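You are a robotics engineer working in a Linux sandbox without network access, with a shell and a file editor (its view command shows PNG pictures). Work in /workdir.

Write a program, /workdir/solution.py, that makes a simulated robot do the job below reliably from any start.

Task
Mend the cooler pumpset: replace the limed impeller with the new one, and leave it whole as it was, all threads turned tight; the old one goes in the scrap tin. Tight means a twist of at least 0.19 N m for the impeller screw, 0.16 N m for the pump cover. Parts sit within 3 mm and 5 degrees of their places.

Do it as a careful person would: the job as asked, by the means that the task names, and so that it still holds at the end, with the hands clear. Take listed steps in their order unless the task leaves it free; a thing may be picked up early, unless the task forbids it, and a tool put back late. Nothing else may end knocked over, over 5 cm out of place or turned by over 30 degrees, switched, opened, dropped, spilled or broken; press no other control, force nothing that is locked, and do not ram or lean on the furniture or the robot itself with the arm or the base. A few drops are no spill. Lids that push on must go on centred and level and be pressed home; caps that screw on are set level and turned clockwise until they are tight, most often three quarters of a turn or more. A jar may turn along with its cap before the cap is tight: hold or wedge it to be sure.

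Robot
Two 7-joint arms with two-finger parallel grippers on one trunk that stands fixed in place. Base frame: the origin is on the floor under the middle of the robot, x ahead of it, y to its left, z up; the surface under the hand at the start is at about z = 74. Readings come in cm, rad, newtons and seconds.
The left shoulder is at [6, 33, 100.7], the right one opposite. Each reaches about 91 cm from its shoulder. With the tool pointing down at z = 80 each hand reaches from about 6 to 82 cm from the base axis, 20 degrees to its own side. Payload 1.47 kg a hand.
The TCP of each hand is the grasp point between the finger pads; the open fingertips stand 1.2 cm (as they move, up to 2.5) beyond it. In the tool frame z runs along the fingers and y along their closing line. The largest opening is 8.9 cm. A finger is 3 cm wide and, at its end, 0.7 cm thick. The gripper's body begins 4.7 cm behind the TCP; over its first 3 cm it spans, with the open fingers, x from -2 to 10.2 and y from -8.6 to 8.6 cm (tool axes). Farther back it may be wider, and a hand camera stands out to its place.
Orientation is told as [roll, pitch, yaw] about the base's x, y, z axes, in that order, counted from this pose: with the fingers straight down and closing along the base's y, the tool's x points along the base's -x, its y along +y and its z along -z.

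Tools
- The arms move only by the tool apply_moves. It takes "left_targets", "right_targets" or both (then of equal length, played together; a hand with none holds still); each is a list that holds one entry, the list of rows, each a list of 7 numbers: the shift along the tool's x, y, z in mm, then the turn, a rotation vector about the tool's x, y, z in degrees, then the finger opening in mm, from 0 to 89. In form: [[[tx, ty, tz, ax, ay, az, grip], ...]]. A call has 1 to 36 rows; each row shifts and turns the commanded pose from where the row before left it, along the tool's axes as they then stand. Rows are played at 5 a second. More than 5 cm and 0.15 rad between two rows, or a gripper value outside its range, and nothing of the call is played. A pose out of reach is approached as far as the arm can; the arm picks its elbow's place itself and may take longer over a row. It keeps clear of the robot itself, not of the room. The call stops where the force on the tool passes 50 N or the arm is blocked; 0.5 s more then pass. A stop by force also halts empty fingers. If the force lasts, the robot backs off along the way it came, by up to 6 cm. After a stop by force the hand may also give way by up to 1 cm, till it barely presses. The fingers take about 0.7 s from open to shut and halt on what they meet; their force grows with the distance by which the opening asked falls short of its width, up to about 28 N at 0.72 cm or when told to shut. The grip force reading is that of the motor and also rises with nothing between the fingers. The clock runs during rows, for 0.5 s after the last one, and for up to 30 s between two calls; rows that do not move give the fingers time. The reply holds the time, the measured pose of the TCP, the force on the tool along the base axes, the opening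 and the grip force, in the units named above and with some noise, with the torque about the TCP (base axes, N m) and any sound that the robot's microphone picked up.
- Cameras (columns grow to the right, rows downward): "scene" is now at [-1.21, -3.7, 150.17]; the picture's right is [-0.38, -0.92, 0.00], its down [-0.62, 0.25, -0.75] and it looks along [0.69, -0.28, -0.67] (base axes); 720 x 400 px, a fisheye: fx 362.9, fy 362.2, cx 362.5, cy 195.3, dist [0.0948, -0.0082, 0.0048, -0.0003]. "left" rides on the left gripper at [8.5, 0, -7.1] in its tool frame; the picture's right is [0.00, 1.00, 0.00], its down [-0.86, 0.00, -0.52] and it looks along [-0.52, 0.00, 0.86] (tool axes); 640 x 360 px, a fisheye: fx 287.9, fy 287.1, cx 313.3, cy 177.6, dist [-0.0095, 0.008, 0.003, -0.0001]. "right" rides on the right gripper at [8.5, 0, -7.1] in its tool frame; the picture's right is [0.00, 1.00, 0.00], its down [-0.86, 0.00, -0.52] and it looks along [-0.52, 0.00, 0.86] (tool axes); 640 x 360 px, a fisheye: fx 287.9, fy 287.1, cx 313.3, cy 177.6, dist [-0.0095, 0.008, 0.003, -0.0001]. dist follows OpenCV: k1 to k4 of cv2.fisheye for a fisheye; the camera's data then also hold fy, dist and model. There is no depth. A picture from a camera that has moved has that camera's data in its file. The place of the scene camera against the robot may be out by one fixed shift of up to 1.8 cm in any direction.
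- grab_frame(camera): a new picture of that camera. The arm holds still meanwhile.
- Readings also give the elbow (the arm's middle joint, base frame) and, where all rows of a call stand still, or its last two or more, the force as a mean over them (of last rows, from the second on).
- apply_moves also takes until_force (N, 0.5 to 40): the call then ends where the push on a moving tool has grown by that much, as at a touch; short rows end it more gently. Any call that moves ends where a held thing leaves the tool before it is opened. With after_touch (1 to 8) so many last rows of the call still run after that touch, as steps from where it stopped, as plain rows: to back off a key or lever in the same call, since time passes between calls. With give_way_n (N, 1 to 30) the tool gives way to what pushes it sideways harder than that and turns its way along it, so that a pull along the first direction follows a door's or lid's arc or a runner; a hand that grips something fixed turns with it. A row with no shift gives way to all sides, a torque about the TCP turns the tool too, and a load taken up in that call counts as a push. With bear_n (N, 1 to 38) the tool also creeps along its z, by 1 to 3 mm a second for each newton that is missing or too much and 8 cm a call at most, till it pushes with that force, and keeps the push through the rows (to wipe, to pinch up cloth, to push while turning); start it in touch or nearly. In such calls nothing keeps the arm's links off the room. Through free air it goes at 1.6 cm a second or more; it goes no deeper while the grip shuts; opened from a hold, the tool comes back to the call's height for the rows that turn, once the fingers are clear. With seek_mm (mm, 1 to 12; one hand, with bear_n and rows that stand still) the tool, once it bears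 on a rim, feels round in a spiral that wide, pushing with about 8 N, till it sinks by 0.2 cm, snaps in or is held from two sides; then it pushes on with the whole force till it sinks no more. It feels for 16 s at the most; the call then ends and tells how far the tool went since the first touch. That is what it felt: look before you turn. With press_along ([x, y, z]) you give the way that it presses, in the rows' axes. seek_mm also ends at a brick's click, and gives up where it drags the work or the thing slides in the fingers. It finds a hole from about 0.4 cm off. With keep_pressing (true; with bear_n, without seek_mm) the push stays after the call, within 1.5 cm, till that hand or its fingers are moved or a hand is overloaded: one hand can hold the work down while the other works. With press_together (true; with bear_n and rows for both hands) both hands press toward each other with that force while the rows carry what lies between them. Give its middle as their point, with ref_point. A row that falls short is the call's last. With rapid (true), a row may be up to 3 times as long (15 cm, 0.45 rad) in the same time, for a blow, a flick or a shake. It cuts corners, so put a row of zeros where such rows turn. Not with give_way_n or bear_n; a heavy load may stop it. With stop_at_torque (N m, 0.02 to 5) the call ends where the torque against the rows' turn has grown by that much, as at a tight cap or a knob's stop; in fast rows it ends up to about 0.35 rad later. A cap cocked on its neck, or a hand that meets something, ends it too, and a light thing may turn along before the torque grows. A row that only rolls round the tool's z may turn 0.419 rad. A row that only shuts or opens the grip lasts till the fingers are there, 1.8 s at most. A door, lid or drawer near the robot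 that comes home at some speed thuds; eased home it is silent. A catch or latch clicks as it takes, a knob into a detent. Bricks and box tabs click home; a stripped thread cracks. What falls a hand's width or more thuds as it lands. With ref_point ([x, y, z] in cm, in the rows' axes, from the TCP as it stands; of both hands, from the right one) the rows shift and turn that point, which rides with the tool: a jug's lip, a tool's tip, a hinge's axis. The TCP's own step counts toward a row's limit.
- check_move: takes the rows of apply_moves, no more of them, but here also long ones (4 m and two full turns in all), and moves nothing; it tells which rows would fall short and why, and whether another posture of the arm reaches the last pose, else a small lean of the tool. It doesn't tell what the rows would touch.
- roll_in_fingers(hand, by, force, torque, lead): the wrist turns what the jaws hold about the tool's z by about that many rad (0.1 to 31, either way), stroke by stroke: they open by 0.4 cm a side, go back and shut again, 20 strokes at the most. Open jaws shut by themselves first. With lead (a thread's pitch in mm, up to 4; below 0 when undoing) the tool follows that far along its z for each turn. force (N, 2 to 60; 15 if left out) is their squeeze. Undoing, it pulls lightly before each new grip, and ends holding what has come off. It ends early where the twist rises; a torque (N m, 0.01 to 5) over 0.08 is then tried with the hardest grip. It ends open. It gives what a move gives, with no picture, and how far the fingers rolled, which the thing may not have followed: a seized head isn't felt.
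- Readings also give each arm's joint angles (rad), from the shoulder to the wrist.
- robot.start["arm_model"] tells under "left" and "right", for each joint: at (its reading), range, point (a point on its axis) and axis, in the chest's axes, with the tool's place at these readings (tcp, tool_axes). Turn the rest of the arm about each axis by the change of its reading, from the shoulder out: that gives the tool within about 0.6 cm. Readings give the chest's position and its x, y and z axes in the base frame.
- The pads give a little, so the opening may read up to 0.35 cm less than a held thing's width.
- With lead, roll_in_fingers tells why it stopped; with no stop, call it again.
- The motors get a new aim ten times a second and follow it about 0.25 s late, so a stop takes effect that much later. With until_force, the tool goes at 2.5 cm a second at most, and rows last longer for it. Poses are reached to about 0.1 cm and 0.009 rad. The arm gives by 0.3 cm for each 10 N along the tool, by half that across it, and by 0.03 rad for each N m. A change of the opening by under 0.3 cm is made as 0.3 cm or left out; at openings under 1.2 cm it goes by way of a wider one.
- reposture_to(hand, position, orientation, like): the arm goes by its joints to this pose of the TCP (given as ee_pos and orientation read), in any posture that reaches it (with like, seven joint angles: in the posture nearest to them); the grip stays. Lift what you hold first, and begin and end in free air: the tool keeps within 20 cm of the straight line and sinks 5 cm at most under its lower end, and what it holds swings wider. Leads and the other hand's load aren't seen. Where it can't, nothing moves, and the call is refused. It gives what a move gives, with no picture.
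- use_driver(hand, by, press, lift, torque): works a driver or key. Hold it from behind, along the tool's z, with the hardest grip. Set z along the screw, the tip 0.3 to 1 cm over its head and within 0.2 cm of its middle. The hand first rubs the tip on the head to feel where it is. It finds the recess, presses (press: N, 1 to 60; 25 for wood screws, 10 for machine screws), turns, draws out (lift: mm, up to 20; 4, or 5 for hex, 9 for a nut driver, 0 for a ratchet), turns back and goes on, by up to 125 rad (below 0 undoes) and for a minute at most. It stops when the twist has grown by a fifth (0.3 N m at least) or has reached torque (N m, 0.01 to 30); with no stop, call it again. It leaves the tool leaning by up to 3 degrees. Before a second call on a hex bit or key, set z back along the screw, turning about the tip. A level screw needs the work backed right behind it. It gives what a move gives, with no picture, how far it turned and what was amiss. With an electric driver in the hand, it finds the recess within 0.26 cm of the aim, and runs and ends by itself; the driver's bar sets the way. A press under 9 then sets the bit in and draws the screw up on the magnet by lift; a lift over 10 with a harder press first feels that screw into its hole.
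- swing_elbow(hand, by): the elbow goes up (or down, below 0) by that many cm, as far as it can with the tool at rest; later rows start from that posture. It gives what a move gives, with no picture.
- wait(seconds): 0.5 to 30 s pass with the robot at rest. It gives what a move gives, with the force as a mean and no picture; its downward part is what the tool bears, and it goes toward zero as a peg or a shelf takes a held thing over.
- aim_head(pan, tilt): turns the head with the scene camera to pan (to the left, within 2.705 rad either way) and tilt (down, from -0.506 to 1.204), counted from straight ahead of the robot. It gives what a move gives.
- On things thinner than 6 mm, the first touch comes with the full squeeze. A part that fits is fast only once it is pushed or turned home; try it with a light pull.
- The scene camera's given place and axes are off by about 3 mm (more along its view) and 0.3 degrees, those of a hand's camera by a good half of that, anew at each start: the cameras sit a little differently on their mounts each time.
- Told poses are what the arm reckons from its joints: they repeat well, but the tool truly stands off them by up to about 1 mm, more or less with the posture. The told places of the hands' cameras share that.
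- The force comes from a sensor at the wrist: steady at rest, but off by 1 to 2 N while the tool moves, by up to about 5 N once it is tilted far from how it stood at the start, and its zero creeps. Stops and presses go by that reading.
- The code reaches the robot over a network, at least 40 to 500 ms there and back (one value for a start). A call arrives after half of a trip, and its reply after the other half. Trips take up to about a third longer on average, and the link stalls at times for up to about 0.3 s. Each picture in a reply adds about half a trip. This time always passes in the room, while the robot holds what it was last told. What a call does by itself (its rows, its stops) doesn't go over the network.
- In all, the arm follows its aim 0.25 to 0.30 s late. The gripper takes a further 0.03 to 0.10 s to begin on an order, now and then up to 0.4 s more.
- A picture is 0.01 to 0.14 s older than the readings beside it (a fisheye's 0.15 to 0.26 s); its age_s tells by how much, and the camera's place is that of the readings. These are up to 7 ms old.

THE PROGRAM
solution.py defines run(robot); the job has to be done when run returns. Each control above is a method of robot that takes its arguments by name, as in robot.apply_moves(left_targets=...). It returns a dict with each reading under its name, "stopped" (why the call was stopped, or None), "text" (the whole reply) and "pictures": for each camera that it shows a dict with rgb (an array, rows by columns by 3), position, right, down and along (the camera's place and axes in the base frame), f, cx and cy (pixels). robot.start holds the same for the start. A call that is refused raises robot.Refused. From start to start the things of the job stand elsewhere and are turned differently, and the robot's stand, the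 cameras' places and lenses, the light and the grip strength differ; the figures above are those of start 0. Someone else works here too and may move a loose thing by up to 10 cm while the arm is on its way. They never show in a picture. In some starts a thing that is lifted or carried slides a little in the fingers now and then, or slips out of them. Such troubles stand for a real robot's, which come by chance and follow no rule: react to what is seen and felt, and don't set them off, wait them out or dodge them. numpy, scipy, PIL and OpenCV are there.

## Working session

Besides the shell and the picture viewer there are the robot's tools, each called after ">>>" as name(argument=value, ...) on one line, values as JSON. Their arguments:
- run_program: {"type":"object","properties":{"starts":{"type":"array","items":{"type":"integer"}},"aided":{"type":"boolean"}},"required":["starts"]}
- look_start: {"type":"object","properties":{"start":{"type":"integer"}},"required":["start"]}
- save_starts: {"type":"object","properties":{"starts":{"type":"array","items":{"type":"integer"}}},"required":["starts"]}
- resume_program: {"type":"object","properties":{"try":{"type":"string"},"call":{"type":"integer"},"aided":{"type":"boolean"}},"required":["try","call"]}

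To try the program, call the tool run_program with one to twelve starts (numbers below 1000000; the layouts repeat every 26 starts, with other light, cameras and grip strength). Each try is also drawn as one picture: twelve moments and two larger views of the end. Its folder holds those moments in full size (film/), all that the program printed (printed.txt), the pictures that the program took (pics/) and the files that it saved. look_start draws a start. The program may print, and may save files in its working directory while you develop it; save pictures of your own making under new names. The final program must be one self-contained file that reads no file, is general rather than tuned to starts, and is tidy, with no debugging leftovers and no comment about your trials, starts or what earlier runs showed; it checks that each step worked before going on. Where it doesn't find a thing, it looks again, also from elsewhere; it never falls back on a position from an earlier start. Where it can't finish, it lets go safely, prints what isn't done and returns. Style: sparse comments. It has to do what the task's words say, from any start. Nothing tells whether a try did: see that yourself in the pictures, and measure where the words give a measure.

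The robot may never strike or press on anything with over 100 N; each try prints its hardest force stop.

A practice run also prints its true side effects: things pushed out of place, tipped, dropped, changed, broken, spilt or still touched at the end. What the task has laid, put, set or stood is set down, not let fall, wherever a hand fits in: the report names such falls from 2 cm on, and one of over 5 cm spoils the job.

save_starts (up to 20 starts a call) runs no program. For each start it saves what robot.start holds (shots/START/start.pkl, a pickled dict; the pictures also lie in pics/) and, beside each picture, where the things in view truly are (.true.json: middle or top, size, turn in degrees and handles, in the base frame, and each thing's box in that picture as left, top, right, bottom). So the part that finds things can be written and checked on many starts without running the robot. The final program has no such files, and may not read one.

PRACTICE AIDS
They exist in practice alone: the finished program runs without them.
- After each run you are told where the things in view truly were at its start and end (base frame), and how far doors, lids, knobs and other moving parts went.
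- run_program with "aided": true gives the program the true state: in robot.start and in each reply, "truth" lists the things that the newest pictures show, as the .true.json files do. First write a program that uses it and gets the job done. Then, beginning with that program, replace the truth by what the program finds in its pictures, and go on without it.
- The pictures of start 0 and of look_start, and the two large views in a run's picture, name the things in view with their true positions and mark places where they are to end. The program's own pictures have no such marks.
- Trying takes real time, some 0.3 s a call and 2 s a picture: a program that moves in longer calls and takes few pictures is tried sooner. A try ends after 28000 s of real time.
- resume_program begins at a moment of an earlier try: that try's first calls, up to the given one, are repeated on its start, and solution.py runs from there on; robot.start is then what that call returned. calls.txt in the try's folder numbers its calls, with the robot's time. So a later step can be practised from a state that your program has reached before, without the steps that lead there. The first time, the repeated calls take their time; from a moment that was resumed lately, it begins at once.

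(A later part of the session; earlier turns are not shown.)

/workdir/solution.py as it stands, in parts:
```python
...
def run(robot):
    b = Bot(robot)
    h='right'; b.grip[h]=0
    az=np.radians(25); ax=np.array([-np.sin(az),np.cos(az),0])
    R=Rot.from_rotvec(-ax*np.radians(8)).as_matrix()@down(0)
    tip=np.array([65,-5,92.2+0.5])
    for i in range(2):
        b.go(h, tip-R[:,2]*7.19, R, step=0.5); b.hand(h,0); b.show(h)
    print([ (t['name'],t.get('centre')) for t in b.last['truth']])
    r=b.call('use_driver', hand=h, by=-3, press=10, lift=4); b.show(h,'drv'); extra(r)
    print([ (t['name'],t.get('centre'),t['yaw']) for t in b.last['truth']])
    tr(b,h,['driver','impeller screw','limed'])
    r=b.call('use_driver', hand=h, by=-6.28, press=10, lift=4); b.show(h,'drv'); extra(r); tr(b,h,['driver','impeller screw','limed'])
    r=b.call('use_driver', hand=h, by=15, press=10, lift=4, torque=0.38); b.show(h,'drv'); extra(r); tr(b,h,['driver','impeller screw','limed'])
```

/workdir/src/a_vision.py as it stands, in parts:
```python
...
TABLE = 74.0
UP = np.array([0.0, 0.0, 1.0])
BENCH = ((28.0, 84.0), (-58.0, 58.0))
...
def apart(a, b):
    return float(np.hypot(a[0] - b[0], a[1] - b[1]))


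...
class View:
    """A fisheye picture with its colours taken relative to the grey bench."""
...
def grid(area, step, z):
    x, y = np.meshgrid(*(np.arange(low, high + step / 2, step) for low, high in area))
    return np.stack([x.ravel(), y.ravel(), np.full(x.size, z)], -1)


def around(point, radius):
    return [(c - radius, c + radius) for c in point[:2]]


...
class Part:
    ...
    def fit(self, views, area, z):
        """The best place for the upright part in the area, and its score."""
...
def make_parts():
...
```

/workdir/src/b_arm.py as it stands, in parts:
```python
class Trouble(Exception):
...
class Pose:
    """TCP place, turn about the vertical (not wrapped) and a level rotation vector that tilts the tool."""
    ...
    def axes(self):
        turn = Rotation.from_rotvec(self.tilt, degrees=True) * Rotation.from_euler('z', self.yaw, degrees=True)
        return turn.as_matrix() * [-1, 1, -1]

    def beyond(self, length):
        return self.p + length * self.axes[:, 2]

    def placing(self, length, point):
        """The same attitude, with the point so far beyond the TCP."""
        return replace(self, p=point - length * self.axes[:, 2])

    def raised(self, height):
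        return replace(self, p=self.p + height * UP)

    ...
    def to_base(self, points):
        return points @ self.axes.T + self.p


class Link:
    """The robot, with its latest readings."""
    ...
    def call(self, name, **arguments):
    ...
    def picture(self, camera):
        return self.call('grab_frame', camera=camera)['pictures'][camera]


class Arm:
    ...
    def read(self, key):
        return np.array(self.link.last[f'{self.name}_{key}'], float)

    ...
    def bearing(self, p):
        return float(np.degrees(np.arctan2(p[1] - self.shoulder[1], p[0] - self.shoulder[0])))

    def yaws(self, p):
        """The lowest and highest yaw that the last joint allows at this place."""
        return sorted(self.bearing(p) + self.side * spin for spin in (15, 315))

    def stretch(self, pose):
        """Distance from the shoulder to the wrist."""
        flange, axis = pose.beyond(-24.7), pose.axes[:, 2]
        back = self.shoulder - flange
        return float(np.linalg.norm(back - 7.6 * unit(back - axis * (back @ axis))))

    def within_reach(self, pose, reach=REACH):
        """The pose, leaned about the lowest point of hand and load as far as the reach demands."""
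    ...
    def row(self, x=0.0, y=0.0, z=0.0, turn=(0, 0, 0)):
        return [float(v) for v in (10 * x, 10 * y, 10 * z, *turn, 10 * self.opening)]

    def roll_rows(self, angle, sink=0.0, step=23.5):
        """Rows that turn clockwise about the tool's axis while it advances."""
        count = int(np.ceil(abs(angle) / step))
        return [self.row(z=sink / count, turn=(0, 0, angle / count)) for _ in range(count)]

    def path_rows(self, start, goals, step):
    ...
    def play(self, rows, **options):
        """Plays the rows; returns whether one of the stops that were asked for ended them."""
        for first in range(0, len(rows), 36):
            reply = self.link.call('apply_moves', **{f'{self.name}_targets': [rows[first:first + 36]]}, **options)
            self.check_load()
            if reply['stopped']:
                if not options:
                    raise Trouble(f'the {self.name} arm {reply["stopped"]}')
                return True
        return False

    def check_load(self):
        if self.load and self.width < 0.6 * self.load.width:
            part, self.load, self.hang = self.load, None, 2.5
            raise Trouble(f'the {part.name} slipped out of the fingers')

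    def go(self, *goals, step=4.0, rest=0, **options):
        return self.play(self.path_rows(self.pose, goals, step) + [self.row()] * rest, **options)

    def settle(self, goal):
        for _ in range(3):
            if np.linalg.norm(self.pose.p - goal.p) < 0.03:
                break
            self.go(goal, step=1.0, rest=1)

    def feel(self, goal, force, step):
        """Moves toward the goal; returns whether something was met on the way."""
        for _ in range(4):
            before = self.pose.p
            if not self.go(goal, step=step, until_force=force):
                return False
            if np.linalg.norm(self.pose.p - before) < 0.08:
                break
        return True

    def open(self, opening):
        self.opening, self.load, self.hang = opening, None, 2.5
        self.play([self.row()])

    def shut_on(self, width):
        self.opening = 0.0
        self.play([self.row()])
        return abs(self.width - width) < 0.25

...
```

```bash
cd /workdir && python3 - <<'EOF'
s=open('src/b_arm.py').read()
a=s.index("    def feel(self"); b=s.index("    def open(self")
s=s[:a]+'''    def lower(self, goal, force=3.0, step=0.15, past=0.0, short=0.2):
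        """Goes down till it is at the goal or meets something; returns how far above the goal it ended."""
        for _ in range(4):
            before = self.z
            met = self.go(goal.raised(-past), step=step, until_force=force)
            if not met or self.z < goal.p[2] + short or self.z > before - 0.06:
                break
        return self.z - goal.p[2]

'''+s[b:]
open('src/b_arm.py','w').write(s)
EOF
cat > src/c_job.py <<'EOF'


class Job:
    def __init__(self, robot):
        self.link = Link(robot)
        self.left, self.right = Arm(self.link, 'left'), Arm(self.link, 'right')
        self.parts = make_parts()
        self.strainer, self.cover, self.old, self.new, self.screw, self.driver, self.tin = self.parts
        self.fitted = [self.old, self.screw, self.cover, self.strainer]
        self.pump = None
        self.holster = None
        self.worker = self.busy = None

    # Room

    def seat(self, part):
        return self.pump + part.seat * UP

    def pump_top(self):
        return self.pump[2] + max([17.7] + [part.seat + part.height for part in self.fitted])

    def obstacles(self, but=None):
        """Upright cylinders as rows of x, y, radius, top."""
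        x, y, z = self.pump
        things = [(x, y, 4.7, self.pump_top()), (x, y, 7.2, z + 12.5), (x, y, 10.5, z + 2.6)]
        if but is not self.driver:
            things.append((*self.holster[:2], 8.0, TABLE + 5.0))
        for part in self.parts:
            if part is not but and part not in self.fitted and part.at is not None:
                things.append((*part.at[:2], part.radius, part.at[2] + part.height))
        return np.array(things)

    def room(self, pose, opening, but=None):
        """The least gap between the hand and anything else."""
        half = opening / 2
        side = [(-0.8, half + 0.3, 1.8, 0.7), (0.8, half + 0.3, 1.8, 0.7), (0, half + 0.7, -1.0, 1.6),
                (0, half + 1.9, -4.5, 2.2), (0, 2.5, -10.0, 4.0)]
        balls = np.array([(x, s * y, z, r) for x, y, z, r in side for s in (-1, 1)]
                         + [(0, 0, -16, 4.8), (0, 0, -24, 6.0), (8.5, 0, -7.0, 2.6), (5, 0, -10, 2.2)])
        centres, things = pose.to_base(balls[:, :3]), self.obstacles(but)
        level = np.linalg.norm(centres[:, None, :2] - things[:, :2], axis=-1) - things[:, 2]
        above = centres[:, None, 2] - things[:, 3]
        gaps = np.where((level > 0) & (above > 0), np.hypot(level, above), np.maximum(level, above)).min(1)
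        return float(min((gaps - balls[:, 3]).min(), centres[-2, 2] - TABLE - 2.6))

    def free_spot(self, arms):
        spots = grid(((34, 58), (-40, 40)), 2.0, TABLE)
        things = self.obstacles()
        gaps = (np.linalg.norm(spots[:, None, :2] - things[:, :2], axis=-1) - things[:, 2]).min(1)
        far = np.max([np.linalg.norm(spots[:, :2] - arm.shoulder[:2], axis=1) for arm in arms], 0)
        near = np.min([np.linalg.norm(spots[:, :2] - arm.shoulder[:2], axis=1) for arm in arms], 0)
        cost = (np.linalg.norm(spots - self.pump, axis=1) + 10 * np.maximum(10.5 - gaps, 0)
                + 20 * np.maximum(far - 63, 0) + 20 * np.maximum(42 - near, 0))
        return spots[np.argmin(cost)]

    def travel(self, arm, goal, step=4.0, rest=1):
        """Up, over whatever lies near the way, and down to the goal."""
        if self.busy not in (None, arm):
            self.park(self.busy)
        self.busy = arm
        here, things = arm.pose, self.obstacles(arm.load)
        way = np.linspace(here.p[:2], goal.p[:2], 20)
        near = np.linalg.norm(way[:, None] - things[:, :2], axis=-1).min(0) < things[:, 2] + 10
        low, end = here.beyond(arm.hang)[2], goal.beyond(arm.hang)[2]
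        height = max(things[near, 3].max(initial=TABLE) + 1.2, end)
        stops = [goal.raised(height - end), goal] if height > end + 0.1 else [goal]
        if low < height - 0.1:
            stops.insert(0, here.raised(height - low))
        stops = [arm.within_reach(stop) for stop in stops]
        rows = []
        if low < height - 0.1:
            rows = arm.path_rows(here, stops[:1], step) + [arm.row()]
            here = stops.pop(0)
        across = stops[0]
        spare = 8.0 * np.linalg.norm(across.p - here.p) / step + 10
        extra = across.yaw - here.yaw - np.clip(across.yaw - here.yaw, -spare, spare)
        if abs(extra) > 1:
            rows += arm.roll_rows(-extra)
            here = replace(here, yaw=here.yaw + extra)
        rows += arm.path_rows(here, [across], step)
        if stops[1:]:
            rows += [arm.row()] + arm.path_rows(across, stops[1:], step)
        arm.play(rows + [arm.row()] * rest)

    def rest_pose(self, arm, yaw=None):
        p = np.array([36.0, 36.0 * arm.side, 111.0])
        return Pose(p, np.clip(arm.pose.yaw, *arm.yaws(p)) if yaw is None else yaw)

    def park(self, arm):
        self.busy = None
        self.travel(arm, self.rest_pose(arm), rest=0)
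        self.busy = None

    # Looking

    def overview(self, pan=0.0):
        """Three views of the bench, with both hands drawn back."""
        rows = {}
        for arm in (self.left, self.right):
            goal = self.rest_pose(arm)
            goal = replace(goal, yaw=arm.bearing(goal.p) + 15 * arm.side, tilt=np.array([-12.0 * arm.side, -12, 0]))
            if abs(goal.yaw - arm.pose.yaw) > 90:
                arm.play(arm.roll_rows(arm.pose.yaw - goal.yaw))
            rows[arm] = arm.path_rows(arm.pose, [goal], 4.0)
        count = max(map(len, rows.values())) + 1
        self.link.call('apply_moves', **{f'{arm.name}_targets': [some + [arm.row()] * (count - len(some))]
                                         for arm, some in rows.items()})
        self.link.call('aim_head', pan=pan, tilt=0.9)
        return [View(self.link.picture('scene')), self.left.view(), self.right.view()]

    def survey(self):
        views = self.overview()
        wanted = {self.strainer: TABLE + self.strainer.seat, self.driver: TABLE + 0.76,
                  self.new: TABLE, self.tin: TABLE}
        for part, z in wanted.items():
            at, score = part.fit(views, BENCH, z)
            log('survey', part.name, at, score)
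            if score < 0.3:
                raise Trouble(f'the {part.name} is not to be seen')
            part.at = at
        self.pump = self.strainer.at - self.strainer.seat * UP
        self.holster = self.driver.at.copy()
        self.worker = self.left if self.pump[1] > 2.0 else self.right

    def sight(self, arm, part):
        """Looks at the part from close by; returns whether it is still about where it was thought to be."""
        view = arm.view()
        at, score = part.fit([view], around(part.at, 12.0), part.at[2])
        log('sight', part.name, at, score)
        if score < 0.4:
            raise Trouble(f'the {part.name} is not where it was')
        moved, part.at = apart(at, part.at), at
        return moved < 2.5

    # Picking up and putting down

    def grip_pose(self, part, yaw, pitch=0.0):
        closing = np.array([-np.sin(np.radians(yaw)), np.cos(np.radians(yaw)), 0])
        return Pose(part.at, yaw, -pitch * closing).placing(2.5, part.at + (part.grip - 2.5) * UP)

    def plan_grip(self, arm, part, turn):
        """The best grip and its cost; with a turn, the hand stands upright and has room to turn by so much."""
        low, high = arm.yaws(part.at)
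        options = []
        for pitch in [0] if turn else [0, 8, -8, 16, -16, 24, -24, 32, -32]:
            for yaw in np.arange(low - 15 * (arm.side > 0), high - turn + 15.1 * (arm.side < 0), 15):
                poses = [self.grip_pose(part, yaw + some, pitch) for some in np.arange(0, turn + 1, 45)]
                if arm.stretch(poses[0].raised(2.5)) <= arm.REACH:
                    room = min(self.room(pose, part.width + 2.0, part) for pose in poses)
                    cost = abs(pitch) / 16 + 2 * max(2.5 - room, 0) + abs(yaw + turn - high) / 600
                    options.append((cost, poses[0]))
        return min(options, key=lambda option: option[0], default=(np.inf, None))

    def centre(self, arm, part, pose):
        """Grips twice, a quarter turn apart, which centres a loose part in the hand and the hand on a fast one."""
        for angle in (-90, 0):
            if not arm.shut_on(part.width):
                arm.open(part.width + 2.0)
                raise Trouble(f'the fingers missed the {part.name}')
            closing = pose.axes[:, 1]
            pose = replace(pose, p=pose.p + closing * ((arm.pose.p - pose.p) @ closing), yaw=pose.yaw - angle)
            if angle:
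                arm.opening = part.width + 1.4
                arm.play([arm.row()] + arm.roll_rows(angle) + [arm.row()])
                arm.go(pose, rest=1)
        return pose

    def take(self, arm, part, centred=True):
        for _ in range(4):
            cost, pose = self.plan_grip(arm, part, 90 if centred else 0)
            log('plan', part.name, cost, pose)
            if cost > 5:
                raise Trouble(f'there is no room to grip the {part.name}')
            arm.opening = part.width + 2.2
            self.travel(arm, pose.raised(6.0))
            before = part.at
            if self.sight(arm, part):
                break
        else:
            raise Trouble(f'the {part.name} does not stay in its place')
        pose = replace(pose, p=pose.p + part.at - before)
        arm.go(pose.raised(2.5), step=2.0)
        if arm.lower(pose, force=5.0, step=0.5) > 0.3:
            raise Trouble(f'the fingers met something above the {part.name}')
        arm.settle(pose)
        if centred:
            pose = self.centre(arm, part, pose)
        elif not arm.shut_on(part.width):
            raise Trouble(f'the fingers missed the {part.name}')
        self.hold(arm, part)
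        return pose

    def hold(self, arm, part):
        arm.load, arm.hang, part.at = part, part.grip, None

    def put(self, arm, spot, attitude, step=3.5):
        part = arm.load
        pose = replace(attitude, p=attitude.p - attitude.beyond(2.5) + spot + (part.grip - 2.5) * UP)
        self.travel(arm, pose.raised(1.0), step=step, rest=0)
        gap = arm.lower(pose, force=2.5, step=0.2, past=0.5)
        log('put', part.name, spot, gap)
        if gap > 0.8:
            raise Trouble(f'the {part.name} does not come down on the bench')
        arm.open(part.width + 1.6)
        part.at = spot
        arm.go(arm.within_reach(arm.pose.raised(part.height - part.grip + 4.0)), step=2.0)

    def put_aside(self, arm, arms=None, step=3.5):
        spot = self.free_spot(arms or [arm])
        self.put(arm, spot, Pose(spot, np.clip(arm.pose.yaw, *arm.yaws(spot))), step)

    # Work on the pump

    def over_seat(self, part, height=0.0, below_top_yaw=0.0):
        yaw = self.worker.yaws(self.pump)[1] - below_top_yaw
        return Pose(self.seat(part) + (part.grip + height) * UP, yaw)

    def feel_top(self, part):
        """How far the part stands proud of its seat, felt with the shut fingertips."""
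        arm = self.worker
        pose = Pose(self.seat(part) + (part.height + 2.44) * UP, np.clip(arm.pose.yaw, *arm.yaws(self.pump)))
        arm.go(pose.raised(0.9), step=2.0)
        arm.opening = 0.0
        arm.play([arm.row()])
        proud = arm.lower(pose, force=2.0, step=0.12, past=0.8)
        arm.go(pose.raised(1.2))
        log('top', part.name, proud)
        return proud

    def wind(self, part, angle, pitch, height, width=None, **options):
        """One stroke of the fingers on a threaded part, clockwise if the angle is positive. It ends holding."""
        arm, width = self.worker, width or part.width
        pose = self.over_seat(part, height, 0 if angle > 0 else 300)
        if arm.opening > 0 or abs(arm.pose.yaw - pose.yaw) > 20:
            arm.opening, arm.load = width + 1.0, None
            arm.play([arm.row()] + arm.roll_rows(arm.pose.yaw - pose.yaw + 0.01) + [arm.row()])
            arm.go(pose, step=1.5)
            if not arm.shut_on(width):
                raise Trouble(f'the fingers missed the {part.name}')
        start = arm.pose.yaw
        stopped = arm.play(arm.roll_rows(angle, pitch * angle / 360), **options)
        return start - arm.pose.yaw, stopped

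    def is_free(self, arm):
        pose = arm.pose
        free = not arm.go(pose.raised(0.4), step=0.1, until_force=3.5)
        if not free:
            arm.go(pose)
        return free

    def unscrew(self, part, turns, pitch, undone=0.0):
        for stroke in range(14):
            undone -= self.wind(part, -300, pitch, min(undone / 360, turns) * pitch)[0]
            if undone > 360 * turns + 30 and self.is_free(self.worker):
                return
        raise Trouble(f'the {part.name} does not come undone')

    def insert(self, part, rest, lead):
        """Lowers the held part until it stands `rest` above its seat, from `lead` higher."""
        arm, pose = self.worker, self.over_seat(part, rest)
        self.travel(arm, pose.raised(lead + 0.8), step=3.5)
        arm.settle(pose.raised(lead))
        gap = arm.lower(pose, force=2.5, step=0.08 * max(lead, 1), past=0.3)
        log('insert', part.name, gap)
        if gap > 0.25:
            arm.play([arm.row()] * 3, bear_n=5, seek_mm=3)
            gap = arm.z - pose.p[2]
            log('seek', gap)
        if gap > 0.25:
            raise Trouble(f'the {part.name} does not go into its place')
        self.fitted.append(part)

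    def remove_strainer(self):
        arm, part = self.worker, self.strainer
        arm.opening = part.width + 2.6
        self.travel(arm, self.over_seat(part, 3.5, 90))
        self.sight(arm, part)
        self.pump = part.at - part.seat * UP
        self.pump[2] += self.feel_top(part)
        arm.open(part.width + 2.0)
        pose = self.over_seat(part, 0, 90)
        if arm.lower(pose, force=5.0, step=0.5) > 0.3:
            raise Trouble('the fingers met something above the strainer')
        for _ in range(3):
            arm.settle(pose)
            found = self.centre(arm, part, pose)
            self.pump[:2] = found.p[:2]
            log('pump', self.pump)
            if apart(found.p, pose.p) < 0.12:
                break
            pose = self.over_seat(part, 0, 90)
            arm.opening = part.width + 1.4
            arm.play([arm.row()] + arm.roll_rows(90) + [arm.row()])
        self.hold(arm, part)
        arm.go(arm.within_reach(found.raised(3.3)), step=0.3)
        self.fitted.remove(part)
        self.put_aside(arm)

    def remove_cover(self):
        arm, part = self.worker, self.cover
        arm.opening = 6.8
        self.travel(arm, self.over_seat(part, 2.0, 300))
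        undone = -self.wind(part, -300, 0.3, -2.2, width=5.55)[0]
        self.unscrew(part, 2.0, 0.3, undone)
        self.hold(arm, part)
        arm.go(self.over_seat(part, 4.5), step=1.0)
        self.fitted.remove(part)
        self.put_aside(arm)

    def drive(self, angle, **options):
        arm, part = self.right, self.driver
        home = self.take(arm, part)
        self.holster = home.beyond(part.grip)
        arm.go(arm.within_reach(home.raised(5.2)), step=1.0)
        tip = self.seat(self.screw) + (self.screw.height + 0.6) * UP
        pose = arm.within_reach(Pose(tip + part.grip * UP, arm.yaws(tip)[1] - 15), 63.5)
        self.travel(arm, pose)
        arm.settle(pose)
        reply = self.link.call('use_driver', hand=arm.name, by=np.radians(angle), press=10, lift=4, **options)
        arm.check_load()
        log('tip', arm.pose.beyond(part.grip) - self.seat(self.screw))
        self.travel(arm, home.raised(5.2))
        arm.settle(home.raised(4.7))
        gap = arm.lower(home, force=3.0, step=0.3, past=0.3)
        log('holster', gap)
        if gap > 0.5:
            arm.play([arm.row()] * 3, bear_n=5, seek_mm=4)
            if arm.lower(home, force=4.0, step=0.3, past=0.3) > 0.5:
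                raise Trouble('the screwdriver does not go back into its block')
        arm.open(part.width + 2.0)
        part.at = self.holster.copy()
        arm.go(arm.within_reach(home.raised(5.5)), step=2.0)
        return reply

    def loosen_screw(self):
        self.drive(-140)

    def remove_impeller(self):
        arm = self.worker
        arm.opening = 2.0
        self.travel(arm, self.over_seat(self.screw, 1.8, 300))
        self.feel_top(self.screw)
        arm.open(2.0)
        self.unscrew(self.screw, 6.3, 0.08, 100)
        arm.lower(self.over_seat(self.screw, 0.5), force=2.0, step=0.08, past=0.1)
        arm.open(3.0)
        pose = self.over_seat(self.old)
        arm.lower(pose, force=4.0, step=0.5)
        arm.settle(pose)
        if not arm.shut_on(self.old.width):
            raise Trouble('the fingers missed the limed impeller')
        self.hold(arm, self.old)
        if arm.go(pose.raised(3.3), step=0.25, until_force=10):
            raise Trouble('the limed impeller does not come off')
        self.fitted.clear()
        self.put_aside(arm, [self.left, self.right], step=2.0)

    def fit_impeller(self):
        arm, part = self.worker, self.new
        if self.plan_grip(arm, part, 90)[0] > 2:
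            other = min((self.left, self.right), key=lambda one: self.plan_grip(one, part, 0)[0] + (one is not arm))
            pose = self.take(other, part, centred=False)
            self.put(other, self.free_spot([arm, other]), pose)
        self.take(arm, part)
        self.insert(part, 0.0, 3.1)
        arm.open(3.0)

    def fit_screw(self):
        arm, part = self.worker, self.screw
        cost, pose = self.plan_grip(arm, self.old, 90)
        arm.opening = 2.2
        self.travel(arm, pose.raised(6.0))
        stood = self.old.at
        self.sight(arm, self.old)
        if apart(stood, self.old.at) < 0.4:
            self.old.at = stood
        pose = replace(pose, p=self.old.at + (part.seat - self.old.seat + part.grip) * UP)
        arm.go(pose.raised(1.5), step=2.0)
        arm.lower(pose, force=3.0, step=0.3)
        arm.settle(pose)
        pose = self.centre(arm, part, pose)
        self.hold(arm, part)
        arm.go(pose.raised(1.8), step=0.5)
        self.insert(part, 0.5, 0.9)
        done = 0.0
        for _ in range(12):
            turned, stopped = self.wind(part, 300, 0.08, max(0.5 - 0.08 * done / 360, 0), stop_at_torque=0.08)
            done += turned
            if stopped and done > 360 * 5.5 or done > 360 * 6.6:
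                break
        arm.open(2.0)
        self.feel_top(part)

    def tighten_screw(self):
        self.drive(720, torque=0.38)

    def fit_cover(self):
        arm, part = self.worker, self.cover
        self.take(arm, part)
        self.insert(part, 0.6, 1.4)
        done = 0.0
        for _ in range(6):
            turned, stopped = self.wind(part, 300, 0.3, max(0.6 - 0.3 * done / 360, 0), stop_at_torque=0.2)
            done += turned
            if stopped:
                arm.play(arm.roll_rows(6, step=2) + [arm.row()] * 2)
                log('twist', arm.read('torque'), done)
                if arm.read('torque')[2] > 0.25:
                    break
        arm.open(4.5)
        self.feel_top(part)

    def fit_strainer(self):
        arm, part = self.worker, self.strainer
        self.take(arm, part)
        self.insert(part, 0.15, 4.0)
        pose = arm.pose
        arm.go(pose.raised(-3.6), step=0.2, until_force=32)
        arm.go(pose, step=0.5)
        arm.open(4.5)
        self.feel_top(part)

    def scrap_old(self):
        arm = min((self.left, self.right), key=lambda one: apart(one.shoulder, self.tin.at))
        self.take(arm, self.old, centred=False)
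        for _ in range(3):
            spot = self.tin.at + 0.4 * UP
            pose = Pose(spot + self.old.grip * UP, np.clip(arm.pose.yaw, *arm.yaws(spot)))
            self.travel(arm, pose.raised(13.0))
            if self.sight(arm, self.tin):
                break
        spot = self.tin.at + 0.4 * UP
        self.put(arm, spot, arm.within_reach(replace(pose, p=spot + self.old.grip * UP)))
        self.travel(arm, pose.raised(9.0))
        self.sight(arm, self.old)
        self.park(arm)


def run(robot):
    job = Job(robot)
    steps = [job.survey, job.remove_strainer, job.remove_cover, job.loosen_screw, job.remove_impeller,
             job.fit_impeller, job.fit_screw, job.tighten_screw, job.fit_cover, job.fit_strainer, job.scrap_old]
    for step in steps:
        log('STEP', step.__name__)
        step()
EOF
cat > src/z_dev.py <<'EOF'


# ---------------- development wrapper ----------------
import traceback
np.set_printoptions(precision=2, suppress=True)
_state = {'n': 0, 'clock': 0, 'seen': {}}

def log(*a):
    print('   >>', *[round(v, 2) if isinstance(v, float) else v for v in a])

class _Spy:
    def __init__(s, robot):
        s.r = robot; s.start = robot.start; s.Refused = robot.Refused; s.rel = {}; s.last = robot.start; s.h = 'right'
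    def __getattr__(s, name):
        f = getattr(s.r, name)
        def g(**kw):
            rep = f(**kw)
            _state['n'] += 1
            h = kw.get('hand') or ('left' if 'left_targets' in kw else 'right' if 'right_targets' in kw else s.h)
            s.h = h
            opts = {k: (round(float(v), 2) if isinstance(v, float) else v) for k, v in kw.items() if not k.endswith('_targets') and k != 'hand'}
            if 'left_ee_pos' in rep:
                s.last = rep
                n = len(kw.get(h + '_targets', [[]])[0])
                ex = [l for l in rep['text'].split('\n') if l and not l.startswith(('left_', 'right_', 'chest', 'head', 'clock', 'stopped: stopped in', 'left joints allow', 'right joints allow'))]
                st = (rep['stopped'] or '').replace('the force on the tool changed by as much as was asked', 'TOUCH').split('; the commanded')[0]
                print(_state['n'], 't%.1f' % rep['clock'], h[0].upper(), name if name != 'apply_moves' else 'r%d' % n, opts or '', rep[h + '_ee_pos'],
                      np.round(np.degrees(rep[h + '_orientation']), 1), 'F', rep[h + '_force'], 'Tz', rep[h + '_torque'][2], 'w', rep[h + '_grip_width'], 'j7', rep[h + '_joint angles'][6], st, *ex)
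            else:
                print(_state['n'], name, opts)
            p = np.array(s.last[h + '_ee_pos']); R = Rotation.from_euler('xyz', s.last[h + '_orientation']).as_matrix() * [-1, 1, -1]
            for t in rep.get('truth', []) or []:
                if 'centre' not in t: continue
                c = np.array(t['centre']); key = (tuple(t['centre']), t.get('tilt'))
                if _state['seen'].get(t['name']) != key:
                    _state['seen'][t['name']] = key
                    rel = (c - p) @ R
                    print('        T', t['name'], t['centre'], 'tilt', t.get('tilt'), 'yaw', t['yaw'], ('rel %s' % rel) if np.linalg.norm(rel) < 8 else '')
            return rep
        return g

_run = run
def run(robot):
    try:
        _run(_Spy(robot))
    except Exception:
        print(traceback.format_exc())
        for c in ('left', 'right', 'scene'): robot.grab_frame(camera=c)
EOF
cat > mk.sh <<'EOF'
cat src/a_vision.py src/b_arm.py src/c_job.py src/z_dev.py > solution.py
python3 -c "import ast;ast.parse(open('solution.py').read())"
EOF
sh mk.sh; python3 tv.py | cut -c1-130
```

```text
0 strai  0.09  0.10 s=0.73 | new i  0.01 -0.06 s=0.79 | screw -0.51  0.13 s=0.90 | scrap -0.17 -0.20 s=0.66 2.2s
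1 strai  1.17 -0.13 s=0.69 | new i -0.26 -0.21 s=0.74 | screw -0.71 -0.07 s=0.82 | scrap -0.33 -1.25 s=0.62 2.1s
2 strai -0.29 -0.16 s=0.84 | new i -0.11 -0.15 s=0.75 | screw -0.42  0.11 s=0.80 | scrap -0.38 -0.48 s=0.67 2.1s
3 strai -0.13 -0.60 s=0.75 | new i -0.39  0.08 s=0.72 | screw -0.77  0.15 s=0.84 | scrap -1.00 -0.52 s=0.72 2.1s
4 strai  0.30 -0.36 s=0.69 | new i  0.27 -0.21 s=0.73 | screw  0.30 -0.23 s=0.77 | scrap -0.10  0.00 s=0.77 2.0s
5 strai -0.02 -0.55 s=0.69 | new i -0.17 -0.85 s=0.67 | screw -0.27 -0.47 s=0.64 | scrap  0.35 -0.90 s=0.73 2.0s
6 strai  0.09  0.08 s=0.65 | new i -0.05 -0.11 s=0.69 | screw -0.30 -0.04 s=0.89 | scrap -0.85 -0.10 s=0.72 2.0s
7 strai -0.34 -0.29 s=0.86 | new i -0.39 -0.26 s=0.76 | screw -0.71  0.38 s=0.43 | scrap  1.20 -1.10 s=0.65 2.1s
8 strai -0.40 -0.39 s=0.87 | new i -0.31 -0.40 s=0.55 | screw -0.48 -0.38 s=0.85 | scrap -0.12 -0.85 s=0.54 2.1s
9 strai -0.56  0.11 s=0.81 | new i -0.03  0.02 s=0.78 | screw -0.42  0.26 s=0.82 | scrap -1.47  0.48 s=0.69 2.0s
10 strai -0.13 -0.31 s=0.87 | new i  0.10 -0.17 s=0.74 | screw -0.39 -0.14 s=0.86 | scrap -0.77 -0.20 s=0.70 2.1s
11 strai -0.72 -0.51 s=0.88 | new i -0.50 -0.57 s=0.73 | screw -0.77 -0.40 s=0.88 | scrap -0.62  0.23 s=0.67 2.1s
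12 strai -0.34 -0.28 s=0.92 | new i -0.31 -0.22 s=0.69 | screw -0.65 -0.23 s=0.76 | scrap -0.80 -0.07 s=0.67 2.0s
13 strai  1.17  0.62 s=0.61 | new i -0.30 -0.03 s=0.41 | screw -0.39  0.20 s=0.88 | scrap  1.47  0.97 s=0.66 2.2s
14 strai  0.03 -0.12 s=0.85 | new i -0.13 -0.16 s=0.74 | screw -0.15 -0.02 s=0.88 | scrap  0.60 -0.70 s=0.69 2.0s
15 strai  0.46  0.30 s=0.87 | new i  0.07 -0.18 s=0.75 | screw -0.36  0.20 s=0.61 | scrap -0.30  0.55 s=0.63 2.0s
16 strai  0.14  0.07 s=0.65 | new i  0.16 -0.08 s=0.76 | screw  0.09  0.04 s=0.91 | scrap  0.12  0.30 s=0.73 2.0s
17 strai -0.22  0.02 s=0.60 | new i -0.06  0.00 s=0.76 | screw -0.93  0.92 s=0.43 | scrap  0.10 -1.35 s=0.58 1.8s
18 strai -0.61 -0.05 s=0.90 | new i -0.40 -0.07 s=0.74 | screw -0.48  0.08 s=0.88 | scrap -1.05  0.02 s=0.66 1.7s
19 strai -0.18 -0.13 s=0.80 | new i -0.10 -0.16 s=0.74 | screw -0.57  0.46 s=0.41 | scrap -0.20 -0.28 s=0.59 1.8s
20 strai -0.77 -0.48 s=0.90 | new i -0.37 -0.09 s=0.71 | screw -0.83  0.14 s=0.72 | scrap -0.30 -1.05 s=0.64 1.9s
21 strai -0.24 -0.19 s=0.58 | new i  0.13 -0.39 s=0.69 | screw -1.16  1.35 s=0.46 | scrap  0.65 -0.93 s=0.62 2.0s
22 strai -0.13 -0.17 s=0.80 | new i  0.28 -0.17 s=0.45 | screw -0.30 -0.17 s=0.46 | scrap  2.00 -0.65 s=0.65 2.2s
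23 strai -0.07  0.08 s=0.91 | new i -0.26 -0.05 s=0.61 | screw -0.27  0.23 s=0.89 | scrap -0.20 -0.12 s=0.65 2.1s
24 strai -0.02  0.00 s=0.99 | new i -0.18 -0.02 s=0.75 | screw -0.24 -0.01 s=0.90 | scrap  0.25  0.68 s=0.61 2.1s
25 strai  0.36  0.62 s=0.73 | new i -0.07  0.05 s=0.75 | screw -0.54  0.35 s=0.44 | scrap  0.80 -0.15 s=0.58 2.1s
```

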